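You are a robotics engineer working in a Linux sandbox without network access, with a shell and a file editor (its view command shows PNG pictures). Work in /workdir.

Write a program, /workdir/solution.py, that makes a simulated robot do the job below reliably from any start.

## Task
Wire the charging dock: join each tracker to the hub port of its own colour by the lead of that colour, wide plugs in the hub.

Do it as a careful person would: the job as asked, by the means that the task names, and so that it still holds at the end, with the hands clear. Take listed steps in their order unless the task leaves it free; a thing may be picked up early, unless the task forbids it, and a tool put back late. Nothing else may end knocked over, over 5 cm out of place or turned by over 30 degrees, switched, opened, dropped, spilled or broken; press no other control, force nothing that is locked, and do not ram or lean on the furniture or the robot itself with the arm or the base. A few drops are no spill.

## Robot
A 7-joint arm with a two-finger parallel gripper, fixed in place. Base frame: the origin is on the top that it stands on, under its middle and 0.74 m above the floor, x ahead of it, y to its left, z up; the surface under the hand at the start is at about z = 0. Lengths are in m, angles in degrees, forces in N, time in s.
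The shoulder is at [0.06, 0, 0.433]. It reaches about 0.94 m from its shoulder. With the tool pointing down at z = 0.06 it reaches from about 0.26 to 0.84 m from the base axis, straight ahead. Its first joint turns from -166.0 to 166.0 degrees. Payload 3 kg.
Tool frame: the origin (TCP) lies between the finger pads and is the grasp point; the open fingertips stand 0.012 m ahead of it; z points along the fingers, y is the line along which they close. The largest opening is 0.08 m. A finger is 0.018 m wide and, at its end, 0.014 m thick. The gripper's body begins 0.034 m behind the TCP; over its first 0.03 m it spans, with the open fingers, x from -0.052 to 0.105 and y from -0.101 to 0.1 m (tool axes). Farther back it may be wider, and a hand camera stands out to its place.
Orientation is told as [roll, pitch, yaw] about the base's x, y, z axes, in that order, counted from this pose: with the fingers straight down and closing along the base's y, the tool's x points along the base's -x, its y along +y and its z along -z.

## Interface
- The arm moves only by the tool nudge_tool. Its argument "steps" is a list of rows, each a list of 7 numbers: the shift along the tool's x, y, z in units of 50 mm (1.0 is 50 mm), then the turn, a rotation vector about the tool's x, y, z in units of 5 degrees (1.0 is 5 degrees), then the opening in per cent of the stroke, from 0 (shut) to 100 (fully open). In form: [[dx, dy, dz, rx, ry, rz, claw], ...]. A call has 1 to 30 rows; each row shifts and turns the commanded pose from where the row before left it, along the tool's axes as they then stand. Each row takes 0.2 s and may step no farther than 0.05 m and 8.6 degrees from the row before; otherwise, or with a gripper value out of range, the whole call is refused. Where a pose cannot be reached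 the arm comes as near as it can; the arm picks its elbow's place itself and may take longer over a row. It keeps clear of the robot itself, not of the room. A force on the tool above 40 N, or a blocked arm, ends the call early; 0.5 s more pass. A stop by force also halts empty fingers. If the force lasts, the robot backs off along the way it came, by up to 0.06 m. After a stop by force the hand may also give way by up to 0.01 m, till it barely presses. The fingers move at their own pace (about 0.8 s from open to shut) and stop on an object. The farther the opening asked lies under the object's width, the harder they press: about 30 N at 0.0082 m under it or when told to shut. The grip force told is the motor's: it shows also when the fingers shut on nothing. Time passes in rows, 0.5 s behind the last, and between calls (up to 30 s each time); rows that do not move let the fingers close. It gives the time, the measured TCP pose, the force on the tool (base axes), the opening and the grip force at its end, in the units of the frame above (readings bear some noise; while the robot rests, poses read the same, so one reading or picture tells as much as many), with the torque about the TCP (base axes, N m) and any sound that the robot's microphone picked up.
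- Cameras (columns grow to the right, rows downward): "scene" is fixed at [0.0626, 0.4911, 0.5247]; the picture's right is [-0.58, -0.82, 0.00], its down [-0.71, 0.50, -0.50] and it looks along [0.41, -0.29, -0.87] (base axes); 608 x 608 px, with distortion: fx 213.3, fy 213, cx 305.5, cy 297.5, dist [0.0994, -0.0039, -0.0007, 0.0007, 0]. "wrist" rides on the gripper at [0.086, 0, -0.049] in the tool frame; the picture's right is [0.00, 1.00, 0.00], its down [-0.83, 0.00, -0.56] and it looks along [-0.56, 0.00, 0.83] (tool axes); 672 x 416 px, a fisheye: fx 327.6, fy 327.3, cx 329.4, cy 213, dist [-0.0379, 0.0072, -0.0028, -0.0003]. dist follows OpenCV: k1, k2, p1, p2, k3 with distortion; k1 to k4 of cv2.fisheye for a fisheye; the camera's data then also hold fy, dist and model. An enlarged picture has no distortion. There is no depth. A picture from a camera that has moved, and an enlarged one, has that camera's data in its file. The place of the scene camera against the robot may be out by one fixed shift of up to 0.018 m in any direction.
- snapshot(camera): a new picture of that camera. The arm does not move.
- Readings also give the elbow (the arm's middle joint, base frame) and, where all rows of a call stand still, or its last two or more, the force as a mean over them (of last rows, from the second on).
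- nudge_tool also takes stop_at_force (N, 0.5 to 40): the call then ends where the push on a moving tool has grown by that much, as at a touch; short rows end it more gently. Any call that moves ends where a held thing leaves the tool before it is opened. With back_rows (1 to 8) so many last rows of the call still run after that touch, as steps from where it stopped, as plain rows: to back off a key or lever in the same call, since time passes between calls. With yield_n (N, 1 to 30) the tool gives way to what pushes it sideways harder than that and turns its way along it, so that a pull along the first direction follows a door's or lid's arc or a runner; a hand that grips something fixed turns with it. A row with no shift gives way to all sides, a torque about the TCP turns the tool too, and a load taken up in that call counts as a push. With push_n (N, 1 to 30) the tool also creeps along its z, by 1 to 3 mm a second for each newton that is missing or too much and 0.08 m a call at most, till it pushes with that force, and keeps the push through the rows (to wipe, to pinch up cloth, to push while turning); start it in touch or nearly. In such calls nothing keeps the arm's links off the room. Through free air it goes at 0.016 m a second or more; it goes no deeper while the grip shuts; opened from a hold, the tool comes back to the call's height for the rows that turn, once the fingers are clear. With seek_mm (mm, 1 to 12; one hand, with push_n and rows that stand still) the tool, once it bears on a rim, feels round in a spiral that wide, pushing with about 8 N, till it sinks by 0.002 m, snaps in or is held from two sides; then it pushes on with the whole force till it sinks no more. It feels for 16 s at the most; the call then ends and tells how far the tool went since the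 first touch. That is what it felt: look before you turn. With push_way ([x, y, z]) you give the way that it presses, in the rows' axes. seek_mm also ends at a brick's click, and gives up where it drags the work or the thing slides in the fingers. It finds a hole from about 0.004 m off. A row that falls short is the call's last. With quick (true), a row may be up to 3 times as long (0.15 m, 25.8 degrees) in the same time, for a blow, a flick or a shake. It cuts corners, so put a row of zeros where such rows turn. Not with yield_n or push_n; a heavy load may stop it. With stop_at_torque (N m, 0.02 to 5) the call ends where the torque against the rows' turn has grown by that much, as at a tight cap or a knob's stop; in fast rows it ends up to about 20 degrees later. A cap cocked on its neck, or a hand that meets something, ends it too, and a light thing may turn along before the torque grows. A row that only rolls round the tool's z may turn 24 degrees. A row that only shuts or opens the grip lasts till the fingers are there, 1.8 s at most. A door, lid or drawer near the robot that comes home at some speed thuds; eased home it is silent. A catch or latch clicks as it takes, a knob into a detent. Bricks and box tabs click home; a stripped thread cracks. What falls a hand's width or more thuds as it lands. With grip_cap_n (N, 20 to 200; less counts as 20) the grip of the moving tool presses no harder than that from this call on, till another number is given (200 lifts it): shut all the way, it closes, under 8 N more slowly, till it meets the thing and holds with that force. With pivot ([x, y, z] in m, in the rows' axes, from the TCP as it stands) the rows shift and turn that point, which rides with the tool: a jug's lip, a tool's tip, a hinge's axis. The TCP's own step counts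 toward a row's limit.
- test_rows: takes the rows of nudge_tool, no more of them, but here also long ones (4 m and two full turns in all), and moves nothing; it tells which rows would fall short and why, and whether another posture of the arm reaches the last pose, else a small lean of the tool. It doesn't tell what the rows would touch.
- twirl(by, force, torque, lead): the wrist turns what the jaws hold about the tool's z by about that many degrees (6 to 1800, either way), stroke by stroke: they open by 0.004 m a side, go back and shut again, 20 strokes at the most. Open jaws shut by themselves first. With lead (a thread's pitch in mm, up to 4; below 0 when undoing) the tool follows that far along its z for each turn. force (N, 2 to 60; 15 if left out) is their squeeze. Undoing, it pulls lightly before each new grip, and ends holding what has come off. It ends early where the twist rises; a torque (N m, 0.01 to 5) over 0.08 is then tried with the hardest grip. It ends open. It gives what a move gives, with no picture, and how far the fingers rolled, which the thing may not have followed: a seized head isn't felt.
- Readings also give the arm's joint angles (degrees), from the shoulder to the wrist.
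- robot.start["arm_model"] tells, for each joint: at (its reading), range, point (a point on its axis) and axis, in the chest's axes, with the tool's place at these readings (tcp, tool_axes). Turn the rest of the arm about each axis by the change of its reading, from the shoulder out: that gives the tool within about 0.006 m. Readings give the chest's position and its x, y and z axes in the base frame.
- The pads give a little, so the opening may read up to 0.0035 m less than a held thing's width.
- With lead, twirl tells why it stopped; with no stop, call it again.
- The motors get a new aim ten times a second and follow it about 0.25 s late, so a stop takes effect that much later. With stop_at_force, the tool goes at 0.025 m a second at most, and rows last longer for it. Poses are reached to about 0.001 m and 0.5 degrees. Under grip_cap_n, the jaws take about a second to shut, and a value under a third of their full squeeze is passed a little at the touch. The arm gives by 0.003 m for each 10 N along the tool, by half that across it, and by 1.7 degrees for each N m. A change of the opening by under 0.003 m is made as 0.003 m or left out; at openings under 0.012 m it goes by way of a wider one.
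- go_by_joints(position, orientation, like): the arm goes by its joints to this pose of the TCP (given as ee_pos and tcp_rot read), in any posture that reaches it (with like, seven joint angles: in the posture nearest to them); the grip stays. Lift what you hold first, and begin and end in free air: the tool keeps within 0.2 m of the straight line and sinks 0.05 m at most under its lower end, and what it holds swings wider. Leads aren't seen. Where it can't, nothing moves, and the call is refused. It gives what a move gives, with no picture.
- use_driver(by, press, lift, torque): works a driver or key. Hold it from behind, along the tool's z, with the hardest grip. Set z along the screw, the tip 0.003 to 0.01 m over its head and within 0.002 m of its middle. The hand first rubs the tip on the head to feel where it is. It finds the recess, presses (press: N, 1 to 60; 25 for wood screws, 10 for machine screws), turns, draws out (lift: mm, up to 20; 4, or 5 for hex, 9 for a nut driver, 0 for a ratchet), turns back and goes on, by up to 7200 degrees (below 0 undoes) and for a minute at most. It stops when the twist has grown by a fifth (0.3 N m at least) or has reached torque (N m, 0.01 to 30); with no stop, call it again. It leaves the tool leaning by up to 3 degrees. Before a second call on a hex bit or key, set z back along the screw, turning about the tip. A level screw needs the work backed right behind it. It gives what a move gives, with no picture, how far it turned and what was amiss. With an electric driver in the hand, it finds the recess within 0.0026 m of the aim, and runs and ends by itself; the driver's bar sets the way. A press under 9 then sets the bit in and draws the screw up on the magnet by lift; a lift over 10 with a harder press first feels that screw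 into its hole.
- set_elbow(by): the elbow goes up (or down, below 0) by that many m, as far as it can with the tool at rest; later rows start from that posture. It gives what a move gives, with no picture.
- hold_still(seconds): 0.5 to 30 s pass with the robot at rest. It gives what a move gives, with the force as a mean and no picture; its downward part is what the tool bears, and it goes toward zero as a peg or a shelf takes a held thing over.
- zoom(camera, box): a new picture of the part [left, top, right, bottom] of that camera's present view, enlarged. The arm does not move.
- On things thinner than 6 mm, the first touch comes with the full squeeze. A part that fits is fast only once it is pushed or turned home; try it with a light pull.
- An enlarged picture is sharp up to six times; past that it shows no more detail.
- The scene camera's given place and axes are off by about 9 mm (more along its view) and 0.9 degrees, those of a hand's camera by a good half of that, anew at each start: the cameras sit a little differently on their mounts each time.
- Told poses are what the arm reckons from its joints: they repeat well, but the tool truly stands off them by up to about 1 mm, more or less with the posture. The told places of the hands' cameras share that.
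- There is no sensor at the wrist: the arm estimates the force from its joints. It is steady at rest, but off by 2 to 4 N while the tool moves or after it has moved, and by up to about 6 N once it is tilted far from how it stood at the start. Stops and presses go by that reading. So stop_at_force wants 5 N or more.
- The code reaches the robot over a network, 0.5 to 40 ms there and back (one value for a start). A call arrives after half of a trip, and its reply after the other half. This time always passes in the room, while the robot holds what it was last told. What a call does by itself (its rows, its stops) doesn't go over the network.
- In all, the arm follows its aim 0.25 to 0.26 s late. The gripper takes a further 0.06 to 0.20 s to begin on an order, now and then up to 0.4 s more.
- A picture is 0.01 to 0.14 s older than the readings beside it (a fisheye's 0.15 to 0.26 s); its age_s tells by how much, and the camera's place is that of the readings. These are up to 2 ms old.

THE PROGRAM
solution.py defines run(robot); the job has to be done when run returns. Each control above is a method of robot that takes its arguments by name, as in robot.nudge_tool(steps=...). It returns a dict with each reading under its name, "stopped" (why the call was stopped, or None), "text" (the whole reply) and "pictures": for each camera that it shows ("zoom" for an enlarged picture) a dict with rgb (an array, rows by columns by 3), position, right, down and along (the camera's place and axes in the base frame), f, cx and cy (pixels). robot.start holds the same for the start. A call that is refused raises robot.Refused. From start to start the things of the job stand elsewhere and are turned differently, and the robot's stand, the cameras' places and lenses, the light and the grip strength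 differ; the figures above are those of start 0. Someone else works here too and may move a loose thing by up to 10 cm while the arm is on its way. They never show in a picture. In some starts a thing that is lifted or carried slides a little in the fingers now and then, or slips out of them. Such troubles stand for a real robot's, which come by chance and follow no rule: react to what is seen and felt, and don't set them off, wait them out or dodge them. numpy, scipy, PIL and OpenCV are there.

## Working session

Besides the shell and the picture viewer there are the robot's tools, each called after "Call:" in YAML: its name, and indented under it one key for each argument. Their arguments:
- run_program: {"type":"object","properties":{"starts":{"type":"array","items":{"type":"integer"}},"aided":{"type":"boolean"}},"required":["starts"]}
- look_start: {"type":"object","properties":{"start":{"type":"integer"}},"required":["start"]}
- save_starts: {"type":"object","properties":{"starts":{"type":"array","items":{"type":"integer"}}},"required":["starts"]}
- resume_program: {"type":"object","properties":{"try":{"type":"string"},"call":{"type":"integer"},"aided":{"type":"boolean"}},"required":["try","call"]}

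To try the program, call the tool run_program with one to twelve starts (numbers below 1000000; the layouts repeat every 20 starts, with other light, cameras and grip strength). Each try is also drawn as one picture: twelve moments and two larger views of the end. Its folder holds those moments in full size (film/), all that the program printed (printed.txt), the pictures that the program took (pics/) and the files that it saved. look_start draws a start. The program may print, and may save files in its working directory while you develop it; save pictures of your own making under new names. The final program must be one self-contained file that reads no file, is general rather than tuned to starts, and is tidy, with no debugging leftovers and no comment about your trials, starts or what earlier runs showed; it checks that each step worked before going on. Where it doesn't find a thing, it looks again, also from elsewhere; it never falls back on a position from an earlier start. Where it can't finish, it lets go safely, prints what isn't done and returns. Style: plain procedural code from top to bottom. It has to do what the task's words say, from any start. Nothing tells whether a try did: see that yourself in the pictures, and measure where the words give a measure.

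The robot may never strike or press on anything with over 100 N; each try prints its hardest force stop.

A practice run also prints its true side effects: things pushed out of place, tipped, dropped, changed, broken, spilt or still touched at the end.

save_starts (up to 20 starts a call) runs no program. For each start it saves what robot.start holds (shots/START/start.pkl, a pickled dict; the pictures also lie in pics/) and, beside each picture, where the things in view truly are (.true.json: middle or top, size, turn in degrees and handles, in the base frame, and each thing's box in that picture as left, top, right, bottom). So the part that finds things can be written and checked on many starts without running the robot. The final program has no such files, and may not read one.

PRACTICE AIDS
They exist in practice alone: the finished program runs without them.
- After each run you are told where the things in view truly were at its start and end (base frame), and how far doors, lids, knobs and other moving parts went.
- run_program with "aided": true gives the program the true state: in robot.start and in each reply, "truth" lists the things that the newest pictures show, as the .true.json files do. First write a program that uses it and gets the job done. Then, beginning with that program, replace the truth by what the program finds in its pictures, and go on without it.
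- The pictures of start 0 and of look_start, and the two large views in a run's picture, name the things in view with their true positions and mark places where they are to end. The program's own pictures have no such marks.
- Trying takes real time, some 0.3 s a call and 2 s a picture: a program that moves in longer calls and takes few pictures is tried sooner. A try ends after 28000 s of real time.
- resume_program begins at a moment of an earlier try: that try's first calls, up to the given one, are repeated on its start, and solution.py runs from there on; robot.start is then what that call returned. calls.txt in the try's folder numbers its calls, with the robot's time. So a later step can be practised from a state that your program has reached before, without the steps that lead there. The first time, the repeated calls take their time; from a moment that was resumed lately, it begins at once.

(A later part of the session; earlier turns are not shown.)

View /workdir/runs/025_start161/film.png

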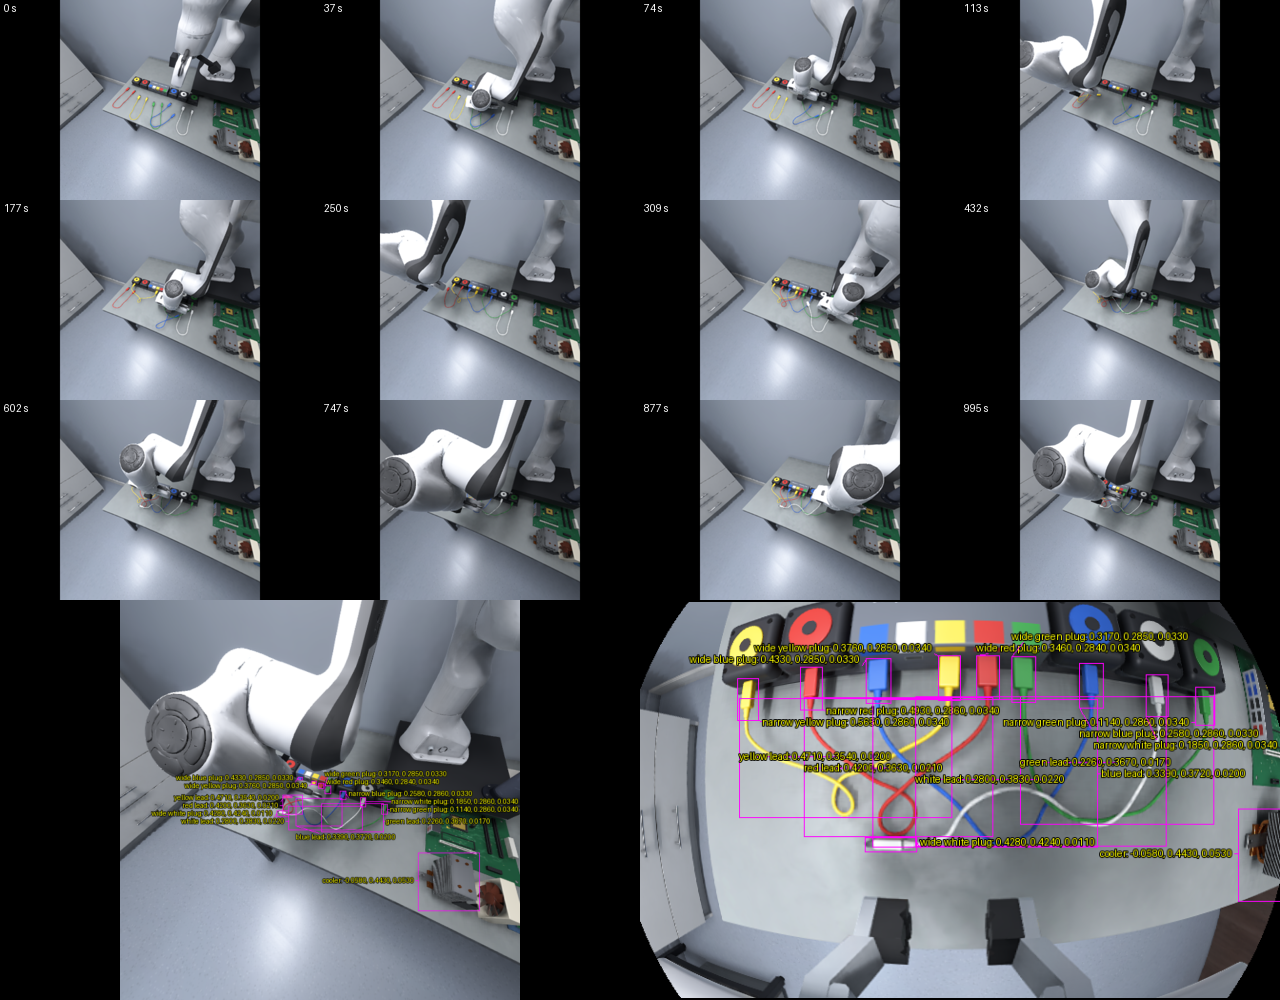

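```bash
cd /workdir; cat dev/y0.py; echo ------; cat dev/y1.py; echo ------; cat dev/harness.py; echo -----; cat dev/mk.sh; cat /tmp/ed.py; sed -n 275,285p runs/025_start161/calls.txt | cut -c1-200
```

```text
PORTS={('green','wide'):-0.058,('red','wide'):-0.029,('yellow','wide'):0,('white','wide'):0.029,('blue','wide'):0.058,('green','narrow'):-0.262,('white','narrow'):-0.19,('blue','narrow'):-0.118,('red','narrow'):0.118,('yellow','narrow'):0.19}
CAL={44:([3.8,-4.22,4.14,6.03,7.5,8.66,5.54],[376.12,272.18,0.55,0.29]),50:([-0.68,-5.41,-9.57,-2.37,1.08,-4.97,13.06],[374.65,271.62,0.43,1.57]),
 82:([-2.75,2.33,-4.37,-0.25,-3.02,0.58,23.51],[274.75,270.73,-0.35,-2.22]),73:([1.72,-2.36,-3.27,-0.7,4.35,1.07,1.81],[374.62,270.75,0.54,-3.55]),
 98:([-0.66,0.35,2.14,-6.97,0.68,-4.34,1.5],[375.76,271.17,0.21,-0.64])}
def setup(robot,n,loose):
    m,p=(np.array(a)/1000 for a in CAL[n])
    arm={"robot":robot,"mount":m,"opening":robot.start.get("gripper_width",0.022),"origin":np.zeros(3),"frame":np.eye(3),"popped":False}
    note(arm,robot.start if 'ee_pos' in robot.start else robot.hold_still(seconds=0.5)); work_from(arm,p[:3],spin(UP*p[3])); ports=PORTS
    bench={"ports":ports,"seated":set(ports)-set(loose),"proud":set(),"limits":dict.fromkeys(ports,0.018),"plugs":[],"tries":dict.fromkeys(ports,0),"moved":None,
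             "reseated":dict.fromkeys(ports,0),"missed":{port:[] for port in ports},"map":{c:np.zeros(MAP_SHAPE,np.float32) for c in COLOURS},"curl":1}
    return arm,bench
def true(arm,port,label=''):
    t=arm["robot"].truth[f"{port[1]} {port[0]} plug"]; c=(np.array(t['centre'])-arm['origin'])@arm['frame']
    print('>',label,'true',(c*1000).round(),t['yaw'],t['tilt'],t['foot_top_z'],'tip',((arm['pos']+FINGERTIP*arm['axes'][:,2])*1000).round(1),'w',arm['width'],arm['reply']['force'],(arm['reply']['stopped'] or '')[:40]); return c,t['foot_top_z'][1]
def see(arm,bench,port):
    c,top=true(arm,port); plug={"colour":port[0],"kind":port[1],"pose":np.r_[c,WAY_YAW,0]}
    plug,view,evidence=inspect(arm,bench,plug)
    print("=====",round(plug["score"],2),(plug["pose"][:2]*1000).round(1),round((np.degrees(plug["pose"][3])+270)%360-180),plug["on edge"],round(plug["wideness"],2))
    return plug,view,evidence,top
------
def turn_flat(arm,plug,port,side,edge,roll=16,extra=0.001,dig=0.002):
    way=heading(plug["pose"][3]); aside=side*np.cross(UP,way); width=BODY[port[1]][0]; gap=width+extra
    axes=tool_axes(way,2,side*roll)
    tip=above(plug["pose"][:3]+aside*(edge-gap/2*np.cos(np.radians(roll))),0.003)
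    print('--- side',side,'edge',edge,'roll',roll,'gap',gap)
    come_down(arm,tip,axes,gap); true(arm,port,'down')
    here=arm['aim']+FINGERTIP*arm['aim_axes'][:,2]-0.002*UP
    floor=(gap/2+0.014)*np.sin(np.radians(roll))
    low=above(here+1.25*width*aside,floor-dig)
    move(arm,leg(tcp_of(here,axes),axes),leg(tcp_of(here+0.6*width*aside,axes),step=0.002),leg(tcp_of(low,axes),step=0.002)); true(arm,port,'low')
    level=tool_axes(way,2)
    move(arm,leg(tcp_of(above(low,-0.0005),level),level,rows=4)); true(arm,port,'level')
    look(arm,200,(330,290))
    move(arm,leg(opening=0)); true(arm,port,'shut')
def run(robot):
    port=('yellow','narrow'); arm,bench=setup(robot,82,[port,('blue','wide'),('blue','narrow'),('white','wide'),('white','narrow')])
    for side,edge,extra in ((1,-0.001,0.001),(-1,-0.001,0.001),(1,-0.001,0.002),(-1,-0.001,0.002),(1,-0.003,0.0015),(-1,-0.003,0.0015)):
        plug,view,evidence,top=see(arm,bench,port)
        if not plug['on edge']: return
        turn_flat(arm,plug,port,side,edge,extra=extra)
        move(arm,leg(arm['aim']+0.003*UP),leg(arm['aim']+0.003*UP-0.012*side*np.cross(UP,heading(plug['pose'][3])),step=0.005)); true(arm,port,'up')
        let_go(arm,0.022)
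------


import pickle as _pickle, time as _time
_inner = run
np.set_printoptions(suppress=True, linewidth=200, legacy='1.25')
LOG = []
class _Spy:
    def __init__(s, robot):
        s._r = robot; s.start = robot.start; s.Refused = robot.Refused; s.n = 0; s.truth = {}
        s.f = open('log.pkl', 'wb'); _pickle.dump(('start', {}, robot.start), s.f); s.keep(robot.start)
    def keep(s, r):
        for t in r.get('truth', []) or []: s.truth[t['name']] = t
    def __getattr__(s, name):
        f = getattr(s._r, name)
        def call(**kw):
            r = f(**kw); s.n += 1; s.keep(r)
            q = dict(r); q['pictures'] = {c: {k: v for k, v in p.items() if k != 'rgb'} for c, p in r.get('pictures', {}).items()}
            _pickle.dump((name, kw, q), s.f); s.f.flush()
            if 'ee_pos' in r:
                print('  #%d' % s.n, r['t'], r['ee_pos'], r['tcp_rot'], 'F', r['force'], 'w', r['gripper_width'], r['grasp_force'], [round(j) for j in r['joint angles']], r.get('heard', ''), r['stopped'] or '', file=s.out)
            else: print('  #%d' % s.n, name, kw if name != 'test_rows' else r['text'], file=s.out)
            s.out.flush()
            return r
        return call
def run(robot):
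    import builtins
    spy = _Spy(robot); spy.out = open('trace.txt', 'w'); plain = builtins.print
    def both(*a, **k):
        if 'file' in k: return plain(*a, **k)
        plain(*a, file=spy.out); spy.out.flush()
        if str(a[0]).startswith(('Not', 'All')): plain(*a)
    globals()['print'] = both
    t0 = _time.time()
    try: _inner(spy)
    finally: plain('real s', round(_time.time() - t0), 'cpu', round(_time.process_time(), 1))
-----
#!/bin/bash
cd /workdir; cat src/[a-z]_*.py "$@" dev/harness.py > solution.py; python3 -m py_compile solution.py && wc -l solution.py
def sub(f,a,b):
    s=open(f).read(); assert s.count(a)==1,(f,a,s.count(a)); open(f,'w').write(s.replace(a,b))
275 449.6 s nudge_tool
276 449.7 s zoom
277 453.1 s nudge_tool
278 453.1 s zoom
279 456.2 s nudge_tool
280 456.2 s zoom
281 459.1 s nudge_tool
282 459.2 s zoom
283 462.2 s nudge_tool
284 462.2 s zoom
285 466.3 s nudge_tool
```

```bash
cd /workdir; cat src/f_grip.py
```

```text
# ---------------------------------------------------------------- choosing a grip

def hand_points(tip, axes, opening):
    """With the fingertips' middle at tip: the lowest corners of the hand, its camera and its fingers, with a little to spare."""
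    body = [(x * side, y, z) for x, z in ((0.007, -0.033), (0.021, -0.033), (0.0255, -0.047), (0.03, -0.06))
            for side in (-1, 1) for y in np.linspace(-0.104, 0.104, 27)]
    camera = [(x, y, z) for x, z in ((0.07, -0.056), (0.099, -0.038), (0.108, -0.055)) for y in (-0.024, 0, 0.024)]
    fingers = [(x, side * (opening / 2 + y), z) for x in (-0.01, 0, 0.01) for side in (-1, 1)
               for y, z in ((0, FINGERTIP), (0.007, FINGERTIP), (0.0155, FINGERTIP), (0.021, -0.012))]
    return np.array(body + camera + fingers) @ axes.T + tcp_of(tip, axes)


def hand_clear(arm, bench, tip, axes, opening):
    """Whether the fingertips can come straight down to this place past the dock, the seated plugs and the robot's plate."""
    points = hand_points(tip, axes, opening)
    x, y, z = points.T
    hit = (np.abs(x) < 0.305) & (((y < 0.001) & (z < HUB_TOP + 0.001)) | ((y < 0.007) & (z < 0.008)))
    for port in bench["seated"]:
        half = np.where(y < SEATED_Y - SHOULDER, BODY[port[1]][0] / 2, 0.004)
        hit |= (np.abs(x - bench["ports"][port]) < half + 0.0005) & (y < 0.038) & (z < PORT_Z + 0.006)
    return not (hit | (points @ arm["frame"].T + arm["origin"] < PLATE_CORNER).all(1)).any()


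def beyond_the_dock(tip, axes):
    """How far the hand reaches out low past the ends of the dock, where other things stand."""
    x, _, z = hand_points(tip, axes, 0.02).T
    return max(0.0, np.abs(x[z < 0.12]).max(initial=0) - 0.38)


def clutter_round(view, evidence, bench, plug, far_end, cord):
    """What lies and hangs round a plug and its cord: places on the bench with their weights, and places in the air.

    Far_end holds the places of its own lead's other end, where that is plugged in."""
    colour, frame = plug["colour"], plug_frames(plug["pose"])
    places = np.stack(np.meshgrid(plug["pose"][0] + np.arange(-80, 81) * 0.002, np.arange(135) * 0.002), -1)
    half = BODY[plug["kind"]][0] / 2 + 0.002
    weights, in_air = np.zeros(places.shape[:2]), np.zeros(places.shape[:2], bool)
    for name in COLOURS:
        layer = cord_layer(view, evidence, name, cord if name == colour else ())
        if name in (colour, "white"):
            hide(view, layer, box_corners((SHOULDER - 0.002 if name == colour else 0.011, 0.025), (-half, half), (-0.004, 0.004)) @ frame + plug["pose"][:3])
        if name == colour:
            hide(view, layer, box_corners((-0.026, SHOULDER), (-0.0055, 0.0055), (-0.002, 0.002)) @ frame + plug["pose"][:3])
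        low, high = (in_picture(view, pixels) & (sample(layer, pixels) > 0.55) for pixels in (project(view, level(places)) for level in (lying, hanging)))
        tied = len(seats(bench, name))
        if tied:
            in_air |= high & (places[..., 1] < 0.11)
            low &= (places[..., 1] > 0.075) | (tied == 1 and name != colour)
        weights = np.maximum(weights, low * (TIED if tied else LOOSE))
    for other in bench["plugs"]:
        if port_of(other) != port_of(plug):
            along, across = np.moveaxis((places - other["pose"][:2]) @ plug_frames(other["pose"])[:2, :2].T, -1, 0)
            weights[(np.abs(along - 0.003) < 0.019) & (np.abs(across) < BODY[other["kind"]][0] / 2)] = THICK
    known = [np.c_[np.full(40, bench["ports"][port]), np.linspace(0.005, 0.05, 40)] for port in bench["seated"]]
    return places[weights > 0], weights[weights > 0], np.vstack([places[in_air]] + known + 4 * [far_end[:, :2]])


def grip_options(plug, cord, directions, seen):
    """Ways to take a plug: by its body or collar for the port, or anywhere on it or its cord to move it on the bench.

    With a run-in the fingers land that much nearer the tip and sweep back, pushing leads off the plug, which may slide along.
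    A plug that stands on its edge is taken for the port by rolling it flat to one side."""
    middle, yaw = plug["pose"][:3], plug["pose"][3]
    width = BODY["on edge" if plug["on edge"] else plug["kind"]][0]
    holds = [("body", min(toe, 0.005 if run_in else 1) - 0.009 * np.cos(np.radians(tilt)), tilt, turn, run_in, price)
             for tilt, toe, price in ((14, 0.008, 0), (7, 0.008, 0.1), (14, 0.003, 0.3), (25, 0.009, 0.05), (35, 0.009, 0.3))
             for turn in range(-30, 31, 10) for run_in in (0, 0.014, 0.024, 0.034)]
    holds += [("collar", COLLAR_HOLD - abs(turn) / 8000, 7, turn, run_in, 0.5 + abs(turn) / 40)
              for turn in (-8, 0, 8) for run_in in (-0.002, 0.012, 0.024, 0.036, 0.048)]
    if plug["on edge"]:
        holds = []
    holds += [("any", place, tilt, turn + reverse, 0, 3 + reverse / 180 + abs(place) * 15 + tilt / 100)
              for place in (-0.024, -0.012, 0, 0.01, 0.02) for tilt in (7, 30) for turn in range(-45, 46, 15) for reverse in (0, 180)]
    options = []
    for hold, place, tilt, turn, run_in, price in holds if plug["score"] else ():
        askew = np.radians(abs((turn + 90) % 180 - 90))
        foremost = place + run_in + 0.009 + width / 2 * np.sin(askew)
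        opening = (width if foremost > SHOULDER - 0.002 else 0.006) / np.cos(askew) + 0.022 * np.tan(askew) + 0.0065
        options.append({"hold": hold, "place": place, "tilt": tilt, "yaw": yaw + np.radians(turn), "opening": opening,
                        "tip": middle + heading(yaw) * place, "run-in": heading(yaw) * run_in, "cord": 0.0,
                        "price": price + 4 * askew ** 2 + (0.2 + 8 * run_in if run_in > 0 else 0)})
    for index, tilt, turn in itertools.product(range(4, len(cord) - 2), (7, 20), (0, -0.4, 0.4)):
        if seen[index - 1:index + 2].all() and cord[index][1] < 0.232:
            options.append({"hold": "cord", "tilt": tilt, "yaw": directions[index] + np.pi + turn, "opening": 0.0125 + 0.015 * abs(turn),
                            "tip": cord[index], "run-in": np.zeros(3), "cord": index * CORD_STEP + plug.get("hidden cord", 0),
                            "stretch": cord[index - 2:index + 3], "price": 3.3 + 0.06 * index + abs(turn) + tilt / 100})
    for side, (tilt, place) in itertools.product((-1, 1), ((2, -0.001), (9, 0), (16, 0.001))) if plug["on edge"] else ():
        gap, aside = BODY[plug["kind"]][0] + 0.0015, side * np.cross(UP, heading(yaw))
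        options.append({"hold": "rolling", "place": place, "tilt": tilt, "roll": 16 * side, "yaw": yaw, "opening": gap,
                        "tip": middle + place * heading(yaw) - (gap / 2 + 0.001) * aside, "run-in": np.zeros(3), "cord": 0.0,
                        "draw": 1.1 * gap * aside, "price": 0.4 + tilt / 20})
    return options


def finger_zones(places, grips, margin):
    """For each grip and place, where the fingers land: whether it is between them, under one, or swept by the run-in."""
    yaws, openings = (np.array([[grip[key]] for grip in grips]) for key in ("yaw", "opening"))
    tips, run_ins = (np.array([grip[key] for grip in grips]) for key in ("tip", "run-in"))
    dx, dy = np.moveaxis(places - (tips + run_ins)[:, None, :2], -1, 0)
    ahead = dx * np.cos(yaws) + dy * np.sin(yaws)
    out = np.abs(dy * np.cos(yaws) - dx * np.sin(yaws)) - openings / 2
    level_with = (ahead > -0.012) & (ahead < 0.009 + margin)
    swept = (out < 0.0155) & (ahead <= -0.012) & (ahead > -0.012 - np.linalg.norm(run_ins, axis=1, keepdims=True))
    return level_with & (out < margin), level_with & (out >= margin) & (out < 0.0155), swept


def by_price(grips, low, weights, in_air):
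    """The grips in the order of their price, to which is added what their fingers would catch, tread on or sweep."""
    between, under, swept = finger_zones(low, grips, 0.001)
    prices = (between + under * np.where(weights == THICK, 1, 0.06 / weights) + 0.05 * swept) @ weights
    between, under, swept = finger_zones(in_air, grips, 0.003)
    prices += TIED * between.sum(1) + (under + swept / 3) @ np.interp(in_air[:, 1], (0.07, 0.11), (0.18, 0.06))
    return sorted((dict(grip, price=grip["price"] + price) for grip, price in zip(grips, prices)), key=lambda grip: grip["price"])


def carry_axes(grip):
    """The tool's axes with the held plug level and pointing into the ports. The pads set a body square, but not a collar."""
    return tool_axes(WAY, grip["tilt"], grip["roll"] if grip["hold"] == "collar" else 0)


def seated_tip(bench, plug, grip):
    """Where the fingertips are with the plug home in its port."""
    return np.array([bench["ports"][port_of(plug)], SEATED_Y - grip["place"], PORT_Z - plug["pose"][2] + grip["tip"][2]])


def fitted_in(arm, bench, plug, option):
    """The option as a grip, with the least roll that lifts the hand's near end over the dock. None where there is no room."""
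    if option["hold"] == "rolling":
        grip = dict(option, axes=tool_axes(heading(option["yaw"]), option["tilt"], option["roll"]))
        room = all(hand_clear(arm, bench, tip, grip["axes"], grip["opening"]) and not beyond_the_dock(tip, grip["axes"]) and tip[1] < 0.225
                   for tip in (grip["tip"], grip["tip"] + grip["draw"]))
        return grip if room else None
    side = -np.sign(np.cos(option["yaw"]))
    thin = option["hold"] in ("cord", "collar") or option["opening"] < 0.014 or option["place"] < SHOULDER
    for roll in (0, 3) if thin else (0, 4, 8, 11):
        height = 0.009 * np.sin(np.radians(option["tilt"])) + (option["opening"] / 2 + 0.014) * np.sin(np.radians(roll))
        if roll and height > (0.003 if thin else 0.0075):
            break
        grip = dict(option, tip=above(option["tip"], height), roll=side * roll,
                    axes=tool_axes(heading(option["yaw"]), option["tilt"], side * roll))
        if all(hand_clear(arm, bench, grip["tip"] + share * grip["run-in"], grip["axes"], grip["opening"]) for share in (0, 1)):
            grip["price"] += 0.03 * roll + 15 * beyond_the_dock(grip["tip"], grip["axes"]) + 60 * max(grip["tip"][1] - 0.235, 0)
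            if grip["hold"] in ("any", "cord"):
                return grip
            held = BODY[plug["kind"]][0] if grip["hold"] == "body" else 0.005
            seat = seated_tip(bench, plug, grip)
            grip["price"] += 0.3 * (not hand_clear(arm, bench, seat, tool_axes(WAY, grip["tilt"] - 5), held))
            return grip if hand_clear(arm, bench, seat, carry_axes(grip), held) else None
    return None


def slack(bench, colour, place, used):
    """How much cord is to spare between a seated plug of that colour, if any, and a place that much cord from the other plug."""
    return min((CORD_LENGTH - 0.07 - used - np.hypot(place[0] - x, place[1] - 0.067) for x in seats(bench, colour)), default=1.0)


def crowding(bench, colour, places):
    """How much the other leads and plugs would be in the way of a plug of that colour at each of these places."""
    crowd = cv2.blur(np.max([layer * (0.4 if name == colour else 1) for name, layer in bench["map"].items()], 0), (46, 56))
    others = [name for name in COLOURS if name != colour]
    strung = [name for name in others if len(seats(bench, name)) == 2 or name in (bench["waiting"] or ())]
    return [30 * sample(crowd, (np.array([[x, y + 0.005]]) - MAP_CORNER) / MAP_CELL)[0]
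            + sum(covering(bench, name, (x, y)) for name in strung) + sum(4 * in_bight(bench, name, (x, y)) for name in others)
            + sum(3 * np.exp(-(np.linalg.norm(other["pose"][:2] - (x, y)) / 0.035) ** 2) for other in bench["plugs"])
            for x, y in places]


def drags(bench, plug, grip):
    """Shifts of a gripped cord that drag its plug over the bench, first those that leave it clearest of the other leads."""
    middle, start = lying(plug["pose"][:3]), lying(grip["tip"])
    shifts = [length * spin(turn * UP) @ unit(start - middle) for length in (0.03, 0.05, 0.07) for turn in np.arange(-3, 4) * 0.4]
    ends = [start + shift for shift in shifts if 0.05 < (start + shift)[1] < 0.235]
    places = [(end - np.linalg.norm(start - middle) * unit(end - middle))[:2] for end in ends]
    return [ends[index] - start for index in np.argsort(crowding(bench, plug["colour"], places))]


def way_out(arm, bench, plug, grip, clutter):
    """The shifts that draw a gripped plug out from under the dock's face and whatever lies or hangs over it ahead of the fingers.

    The fingers rise before the long part, so as to pass over the cords behind them."""
    middle, way = plug["pose"][:3], heading(plug["pose"][3])
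    along, across = ((clutter - middle[:2]) @ plug_frames(plug["pose"])[:2, :2].T).T
    over = along[(np.abs(across) < 0.011) & (along > (grip["tip"] - middle) @ way) & (along < 0.025)]
    under = max(0.005 - middle[1] - TIP[plug["kind"]] * way[1], 0.0)
    first = [0.001 * UP - under * WAY] if under else []
    if grip["hold"] == "cord":
        lift, back = (0.02 if grip["cord"] > STIFF_CORD else 0.04) * UP, 0.06 * unit(lying(grip["tip"]) - middle)
    elif len(over) > 2:
        lift, back = 0.012 * UP - under * WAY, -way * min(0.03 - over.min(), 0.06)
    else:
        return first
    least = min(slack(bench, plug["colour"], grip["tip"], grip["cord"]), 0)
    for shift in drags(bench, plug, grip) if grip["cord"] > STIFF_CORD else (back, 0.7 * back - 0.015 * WAY, 0.5 * back, -0.025 * WAY):
        if slack(bench, plug["colour"], grip["tip"] + shift, grip["cord"]) > least \
                and all(hand_clear(arm, bench, grip["tip"] + lift + share * shift, grip["axes"], 0.016) for share in (0.5, 1)):
            return first + [lift, lift + shift]
    return first


def follow_arch(arm, bench, plug, grip, view):
    """A cord may arch over other leads. A second picture, from aside, tells how high it passes, and the grip is moved there."""
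    aside = unit(np.cross(UP, grip["stretch"][-1] - grip["stretch"][0]))
    x, y, _ = grip["tip"] + 0.045 * aside * np.sign((grip["tip"] - view["centre"]) @ aside)
    other, evidence = look_down(arm, bench, x, np.clip(y, 0.06, 0.19), 0.21, 330)
    soft = cv2.GaussianBlur(evidence["cords"][plug["colour"]], (0, 0), 0.0008 * other["focal"] / other["centre"][2])
    stretches = np.array([on_level(view, project(view, grip["stretch"]), z) for z in np.arange(0.002, 0.05, 0.002)])
    scores = sample(soft, project(other, stretches)).mean(1)
    best = np.argmax(scores - 4 * stretches[:, 0, 2])
    print("arch", round(scores[best], 2), ((stretches[best, 2] - grip["tip"]) * 1000).round())  #dbg
    if scores[best] > 0.4:
        grip["tip"] = above(stretches[best, 2], max(grip["tip"][2], stretches[best, 2, 2] - 0.011))


def likeness(grip, old):
    """What it adds to the price of a grip that the old one did no good."""
    if grip["hold"] != old["hold"]:
        return 0
    telling = "roll" if grip["hold"] == "rolling" else "tilt"
    return 1 + (grip[telling] == old[telling])


def plan_grip(arm, bench, plug, view, evidence):
    """The cheapest grip that the hand has room for and the arm can reach. Holds that missed cost more, and chance brings in others."""
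    port, far_end = port_of(plug), np.zeros((0, 3))
    if mate_of(port) in bench["seated"]:
        places, _, seen = follow_cord(view, evidence, plug["colour"], home_pose(bench, mate_of(port)), hanging, 0.09)
        far_end = places[seen]
    cord = follow_cord(view, evidence, plug["colour"], plug["pose"], lying, 0.17, far_end)
    low, weights, in_air = clutter_round(view, evidence, bench, plug, far_end, cord[0])
    yaw = plug["pose"][3]  #dbg
    grips = [grip for grip in (fitted_in(arm, bench, plug, option) for option in grip_options(plug, *cord)) if grip]
    for grip, chance in zip(grips, np.random.default_rng(bench["tries"][port]).random(len(grips))):
        grip["price"] += 0.3 * max(bench["tries"][port] - 2, 0) * chance
        grip["price"] += sum(likeness(grip, old) for old in bench["missed"][port] if old)
    refused = []
    for grip in by_price(grips, low, weights, in_air) if grips else ():
        if grip["price"] > 12 + bench["tries"][port] or any(angle_between(grip["axes"], axes) < 4 for axes in refused):
            continue
        pos = tcp_of(grip["tip"], grip["axes"])
        poses = [(above(pos), grip["axes"]), (pos, grip["axes"]), (above(pos), grip["axes"])]
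        if grip["hold"] not in ("any", "cord"):
            home = tcp_of(seated_tip(bench, plug, grip), carry_axes(grip))
            poses += [(above(home - 0.04 * WAY), carry_axes(grip)), (home, carry_axes(grip))]
        if in_reach(arm, *poses):
            grip["way out"] = way_out(arm, bench, plug, grip, np.vstack([low, in_air]))
            print("grip", grip["hold"], "at %d tilt %d turn %d roll %d open %d" % (-grip["cord"] * 1000 or grip["place"] * 1000, grip["tilt"], (np.degrees(grip["yaw"] - yaw) + 180) % 360 - 180, grip["roll"], grip["opening"] * 1000), "run-in %d" % (grip["run-in"] @ heading(yaw) * 1000), "out", (grip["way out"][-1][:2] * 1000).round() if grip["way out"] else "[0. 0.]", "price %.2f" % grip["price"], "refused", len(refused))  #dbg
            return grip
        refused.append(grip["axes"])
    return None
```

```bash
cd /workdir; cat src/a_base.py src/b_arm.py
```

```text
"""Wire the charging dock: each lead joins the hub port and the tracker of its colour."""
import functools
import itertools

import cv2
import numpy as np
from scipy import ndimage
from scipy.optimize import least_squares, linear_sum_assignment
from scipy.spatial.transform import Rotation

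UP = np.array([0.0, 0.0, 1.0])
COLOURS = ("red", "yellow", "green", "blue", "white")
HUES = {"red": 3.0, "yellow": 52.0, "green": 125.0, "blue": 217.0}

# The dock's build, in its own frame: x along it, y out of the ports' face, z up from the bench.
HUB_PITCH = 0.029
HUB_TOP = 0.0562
LABEL_WIDTH = 0.0222
TOP_LABEL_Y = (-0.0019, -0.0226)
FRONT_LABEL_Z = (0.0448, 0.0532)
PORT_Z = 0.034
RIMS = {"wide": (0.0139, 0.0063), "narrow": (0.0097, 0.0043)}
FIRST_TRACKER, TRACKER_PITCH = 0.118, 0.072

# The plugs' build: the body's width and thickness, the tip's lead on the body's middle, and where that middle rests.
BODY = {"wide": (0.0158, 0.009), "narrow": (0.0118, 0.009), "on edge": (0.009, 0.013)}
TIP = {"wide": 0.0225, "narrow": 0.020}
SHOULDER = -0.013
COLLAR_HOLD = SHOULDER - 0.0106
COLLAR_END = -0.0225
LYING_Z = 0.0045
SEATED_Y = 0.0147
CORD_LENGTH, CORD_STEP = 0.34, 0.004

# Held by more cord than this, a plug can only be dragged.
STIFF_CORD = 0.065

# Once the dock is measured, all places are told in its frame. WAY leads into the ports.
WAY = np.array([0.0, -1.0, 0.0])
WAY_YAW = -np.pi / 2
NOSE_UP = np.cross(WAY, UP)
CARRY_Z = 0.09
MAP_CORNER, MAP_CELL, MAP_SHAPE = np.array([-0.42, 0.0]), 0.001, (300, 840)

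# How much it matters to catch a bit of a loose cord, of a plug, or of a cord that is plugged in.
LOOSE, THICK, TIED = 0.24, 0.48, 0.6
MOST_TRIES, MOST_RESEATS, MOST_STEPS = 30, 9, 120

# The robot's build: the corner of the plate that it stands on, and its hand in the tool frame.
PLATE_CORNER = np.array([0.156, 0.221, 0.101])
FINGERTIP = 0.012
CAMERA_AT = np.array([0.0855, 0.0, -0.0495])
FINGER_THICKNESS = 0.014
TOOL_DOWN = np.diag([-1.0, 1.0, -1.0])


def unit(v):
    return v / (np.linalg.norm(v, axis=-1, keepdims=True) + 1e-12)


def spin(rotvec):
    return Rotation.from_rotvec(rotvec).as_matrix()


def heading(angle):
    return np.array([np.cos(angle), np.sin(angle), 0.0])


def angle_between(a, b):
    return np.degrees(np.linalg.norm(Rotation.from_matrix(a.T @ b).as_rotvec()))


# ---------------------------------------------------------------- cameras

def make_view(picture, mount=None):
    """A picture with its camera; mount holds the shift, turn and focal error found by calibration."""
    view = dict(picture)
    view["told_axes"] = Rotation.from_matrix(np.array([picture[k] for k in ("right", "down", "along")]).T).as_matrix()
    return mounted(view, np.zeros(7) if mount is None else mount)


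def mounted(view, mount):
    told = view["told_axes"]
    return dict(view, axes=told @ spin(mount[3:6]), centre=view["position"] + told @ mount[:3],
                focal=view["f"] * (1 + mount[6]))


def lens_radius(view, tangent):
    """Distance from the picture's middle, in focal lengths, of a ray that has this tangent."""
    k = view.get("dist")
    if k is None:
        return tangent
    if view["model"] == "fisheye":
        a = np.arctan(tangent)
        return a * np.polyval([k[3], k[2], k[1], k[0], 1.0], a * a)
    return tangent * np.polyval([k[1], k[0], 1.0], tangent * tangent)


def project(view, points):
    q = (points - view["centre"]) @ view["axes"]
    xy = q[..., :2] / np.maximum(q[..., 2:], 1e-3)
    if view.get("dist") is not None:
        r = np.linalg.norm(xy, axis=-1, keepdims=True) + 1e-9
        xy = xy * lens_radius(view, r) / r
    return xy * view["focal"] + [view["cx"], view["cy"]]


def rays(view, pixels):
    xy = (np.asarray(pixels, float) - [view["cx"], view["cy"]]) / view["focal"]
    if view.get("dist") is not None:
        tangents = np.tan(np.linspace(0, 1.3 if view["model"] == "fisheye" else 1.15, 400))
        r = np.linalg.norm(xy, axis=-1, keepdims=True) + 1e-9
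        xy = xy * np.interp(r, lens_radius(view, tangents), tangents) / r
    return np.concatenate([xy, np.ones_like(xy[..., :1])], -1) @ view["axes"].T


def on_level(view, pixels, z):
    d = rays(view, pixels)
    return view["centre"] + d * (z - view["centre"][2]) / np.minimum(d[..., 2:], -1e-3)


def in_picture(view, pixels, margin=4):
    rows, columns = view["rgb"].shape[:2]
    return (pixels.min(-1) > margin) & (pixels[..., 0] < columns - margin) & (pixels[..., 1] < rows - margin)


def sample(image, pixels):
    """The picture's values at pixels of any shape (..., 2)."""
    flat = pixels.reshape(-1, 2).astype(np.float32)
    padded = np.resize(flat, (len(flat) // 1024 + 1, 1024, 2))
    values = cv2.remap(image, padded[..., 0], padded[..., 1], cv2.INTER_LINEAR, borderMode=cv2.BORDER_REPLICATE)
    return values.reshape(-1, *image.shape[2:])[:len(flat)].reshape(pixels.shape[:-1] + image.shape[2:])


def balanced(rgb):
    """The picture without its colour cast, as floats. What was burnt out stays white."""
    image = rgb.astype(np.float32)
    some = image[::6, ::6].reshape(-1, 3)
    top = some.max(1)
    grey = some[(top > 50) & (top < 250) & (some.min(1) > 0.65 * top)]
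    if len(grey) > 50:
        cast = np.median(grey / grey.mean(1, keepdims=True), axis=0)
        image = np.minimum(image * (cast.max() / cast), 255)
    return image


def hue_and_strength(image):
    """The hue and saturation of a balanced picture. Yellow pales where red and green are both burnt out, so there it counts double."""
    hue, strength, value = cv2.split(cv2.cvtColor(image, cv2.COLOR_RGB2HSV))
    burnt = np.clip((image[..., :2].min(-1) - 240) / 12, 0, 1)
    return hue, np.maximum(strength, np.minimum(strength * (1 + burnt), 0.45)) * np.clip(value / 40, 0, 1)


def near_hue(hue, colour):
    return np.abs((hue - HUES[colour] + 180) % 360 - 180) < 24


# ---------------------------------------------------------------- the arm

def tool_axes(way, tilt, roll=0.0):
    """Fingers leaning by tilt degrees from straight down toward the level direction way, camera ahead, rolled about way."""
    t = np.radians(tilt)
    x, z = way * np.cos(t) + UP * np.sin(t), way * np.sin(t) - UP * np.cos(t)
    return spin(way * np.radians(roll)) @ np.array([x, np.cross(z, x), z]).T


def bearing(axes):
    """How far the hand is turned from facing along WAY. The wrist's end stops lie near half a turn."""
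    return np.arctan2(axes[0, 0], -axes[1, 0])


def tcp_of(tip, axes):
    """The TCP's place with the fingertips' middle at tip."""
    return tip - FINGERTIP * axes[:, 2]


def note(arm, reply):
    """Keep the readings of a reply, in the frame that the arm works in."""
    arm["reply"] = reply
    arm["pos"] = (np.array(reply["ee_pos"], float) - arm["origin"]) @ arm["frame"]
    arm["axes"] = arm["frame"].T @ Rotation.from_euler("xyz", reply["tcp_rot"], degrees=True).as_matrix() @ TOOL_DOWN
    arm["width"] = reply["gripper_width"]
    arm["popped"] |= "pop" in str(reply.get("heard", ""))
    arm["snapped"] |= "snap" in str(reply.get("heard", ""))
    if reply["stopped"] or "aim" not in arm:
        arm["aim"], arm["aim_axes"] = arm["pos"], arm["axes"]
    return reply


def work_from(arm, origin, frame):
    """Leave the base frame for one with this origin and these axes."""
    arm["aim"], arm["aim_axes"] = (arm["aim"] - origin) @ frame, frame.T @ arm["aim_axes"]
    arm["origin"], arm["frame"] = origin, frame
    note(arm, arm["reply"])


def leg(pos=None, axes=None, opening=None, step=0.045, rows=1):
    """One stretch of a move; what is left out stays as it is."""
    return pos, axes, opening, step, rows


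def rows_of(arm, legs, most_turn):
    """The rows that run these legs, and the commanded pose and opening after each."""
    rows, aims = [], []
    pos, axes, opening = arm["aim"], arm["aim_axes"], arm["opening"]
    for to, to_axes, to_opening, step, least in legs:
        to, to_axes = pos if to is None else to, axes if to_axes is None else to_axes
        opening = opening if to_opening is None else to_opening
        halfway = [((pos + to) / 2, tool_axes(WAY, 14))] if abs(bearing(to_axes) - bearing(axes)) > 3 else []
        for end, end_axes in halfway + [(to, to_axes)]:
            turn = Rotation.from_matrix(axes.T @ end_axes).as_rotvec()
            count = int(np.ceil(max(least, np.linalg.norm(end - pos) / step, np.degrees(np.linalg.norm(turn)) / most_turn)))
            shift = (end - pos) / count
            for _ in range(count):
                rows.append(np.r_[axes.T @ shift / 0.05, np.degrees(turn) / count / 5, opening / 0.0008].tolist())
                pos, axes = pos + shift, axes @ spin(turn / count)
                aims.append((pos, axes, opening))
    return rows, aims


def in_reach(arm, *poses):
    """Whether the arm could pass through these poses in turn."""
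    if any(abs(bearing(axes)) > 2.8 for _, axes in poses):
        return False
    rows, _ = rows_of(arm, [leg(pos, axes, step=1.0) for pos, axes in poses], 60)
    return "every row is in reach" in arm["robot"].test_rows(steps=rows)["text"]


def move(arm, *legs, **options):
    """Run the legs, in as few calls as may be. False where the arm was stopped."""
    rows, aims = rows_of(arm, legs, 8.3)
    for first in range(0, len(rows), 30):
        arm["aim"], arm["aim_axes"], arm["opening"] = aims[min(first + 30, len(rows)) - 1]
        if note(arm, arm["robot"].nudge_tool(steps=rows[first:first + 30], **options))["stopped"]:
            return False
    return True


def fly(arm, *legs):
    """A move that ends in free air, where the measured pose has to agree with the commanded one."""
    done = move(arm, *legs)
    arrived = np.linalg.norm(arm["pos"] - arm["aim"]) < 0.004 and angle_between(arm["axes"], arm["aim_axes"]) < 2.5
    share = 0.6 if arrived else 1.0
    arm["aim"] = arm["aim"] + share * (arm["pos"] - arm["aim"])
    arm["aim_axes"] = arm["aim_axes"] @ spin(share * Rotation.from_matrix(arm["aim_axes"].T @ arm["axes"]).as_rotvec())
    return done and arrived


def above(pos, z=CARRY_Z):
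    return np.array([pos[0], pos[1], z])


def rise(arm):
    """The legs, if any, that bring the hand straight up to where it may travel."""
    return [leg(above(arm["aim"]), step=0.025)] if arm["aim"][2] < CARRY_Z - 0.01 else []


def look(arm, size=None, middle=(330, 208)):
    """A picture from the hand: the whole of it, or a square of that size enlarged."""
    if size is None:
        picture = arm["robot"].snapshot(camera="wrist")["pictures"]["wrist"]
    else:
        left, top = int(np.clip(middle[0] - size / 2, 0, 672 - size)), int(np.clip(middle[1] - size / 2, 0, 416 - size))
        picture = arm["robot"].zoom(camera="wrist", box=[left, top, left + size, top + size])["pictures"]["zoom"]
    view = make_view(picture, arm["mount"])
    return dict(view, centre=(view["centre"] - arm["origin"]) @ arm["frame"], axes=arm["frame"].T @ view["axes"],
                tool=arm["pos"], tool_axes=arm["axes"])


def camera_to(arm, place, way, tilt):
    """Bring the hand's camera to that place and let the arm come to rest."""
    axes = tool_axes(way, tilt)
    return fly(arm, *rise(arm), leg(place - axes @ CAMERA_AT, axes), leg())
```

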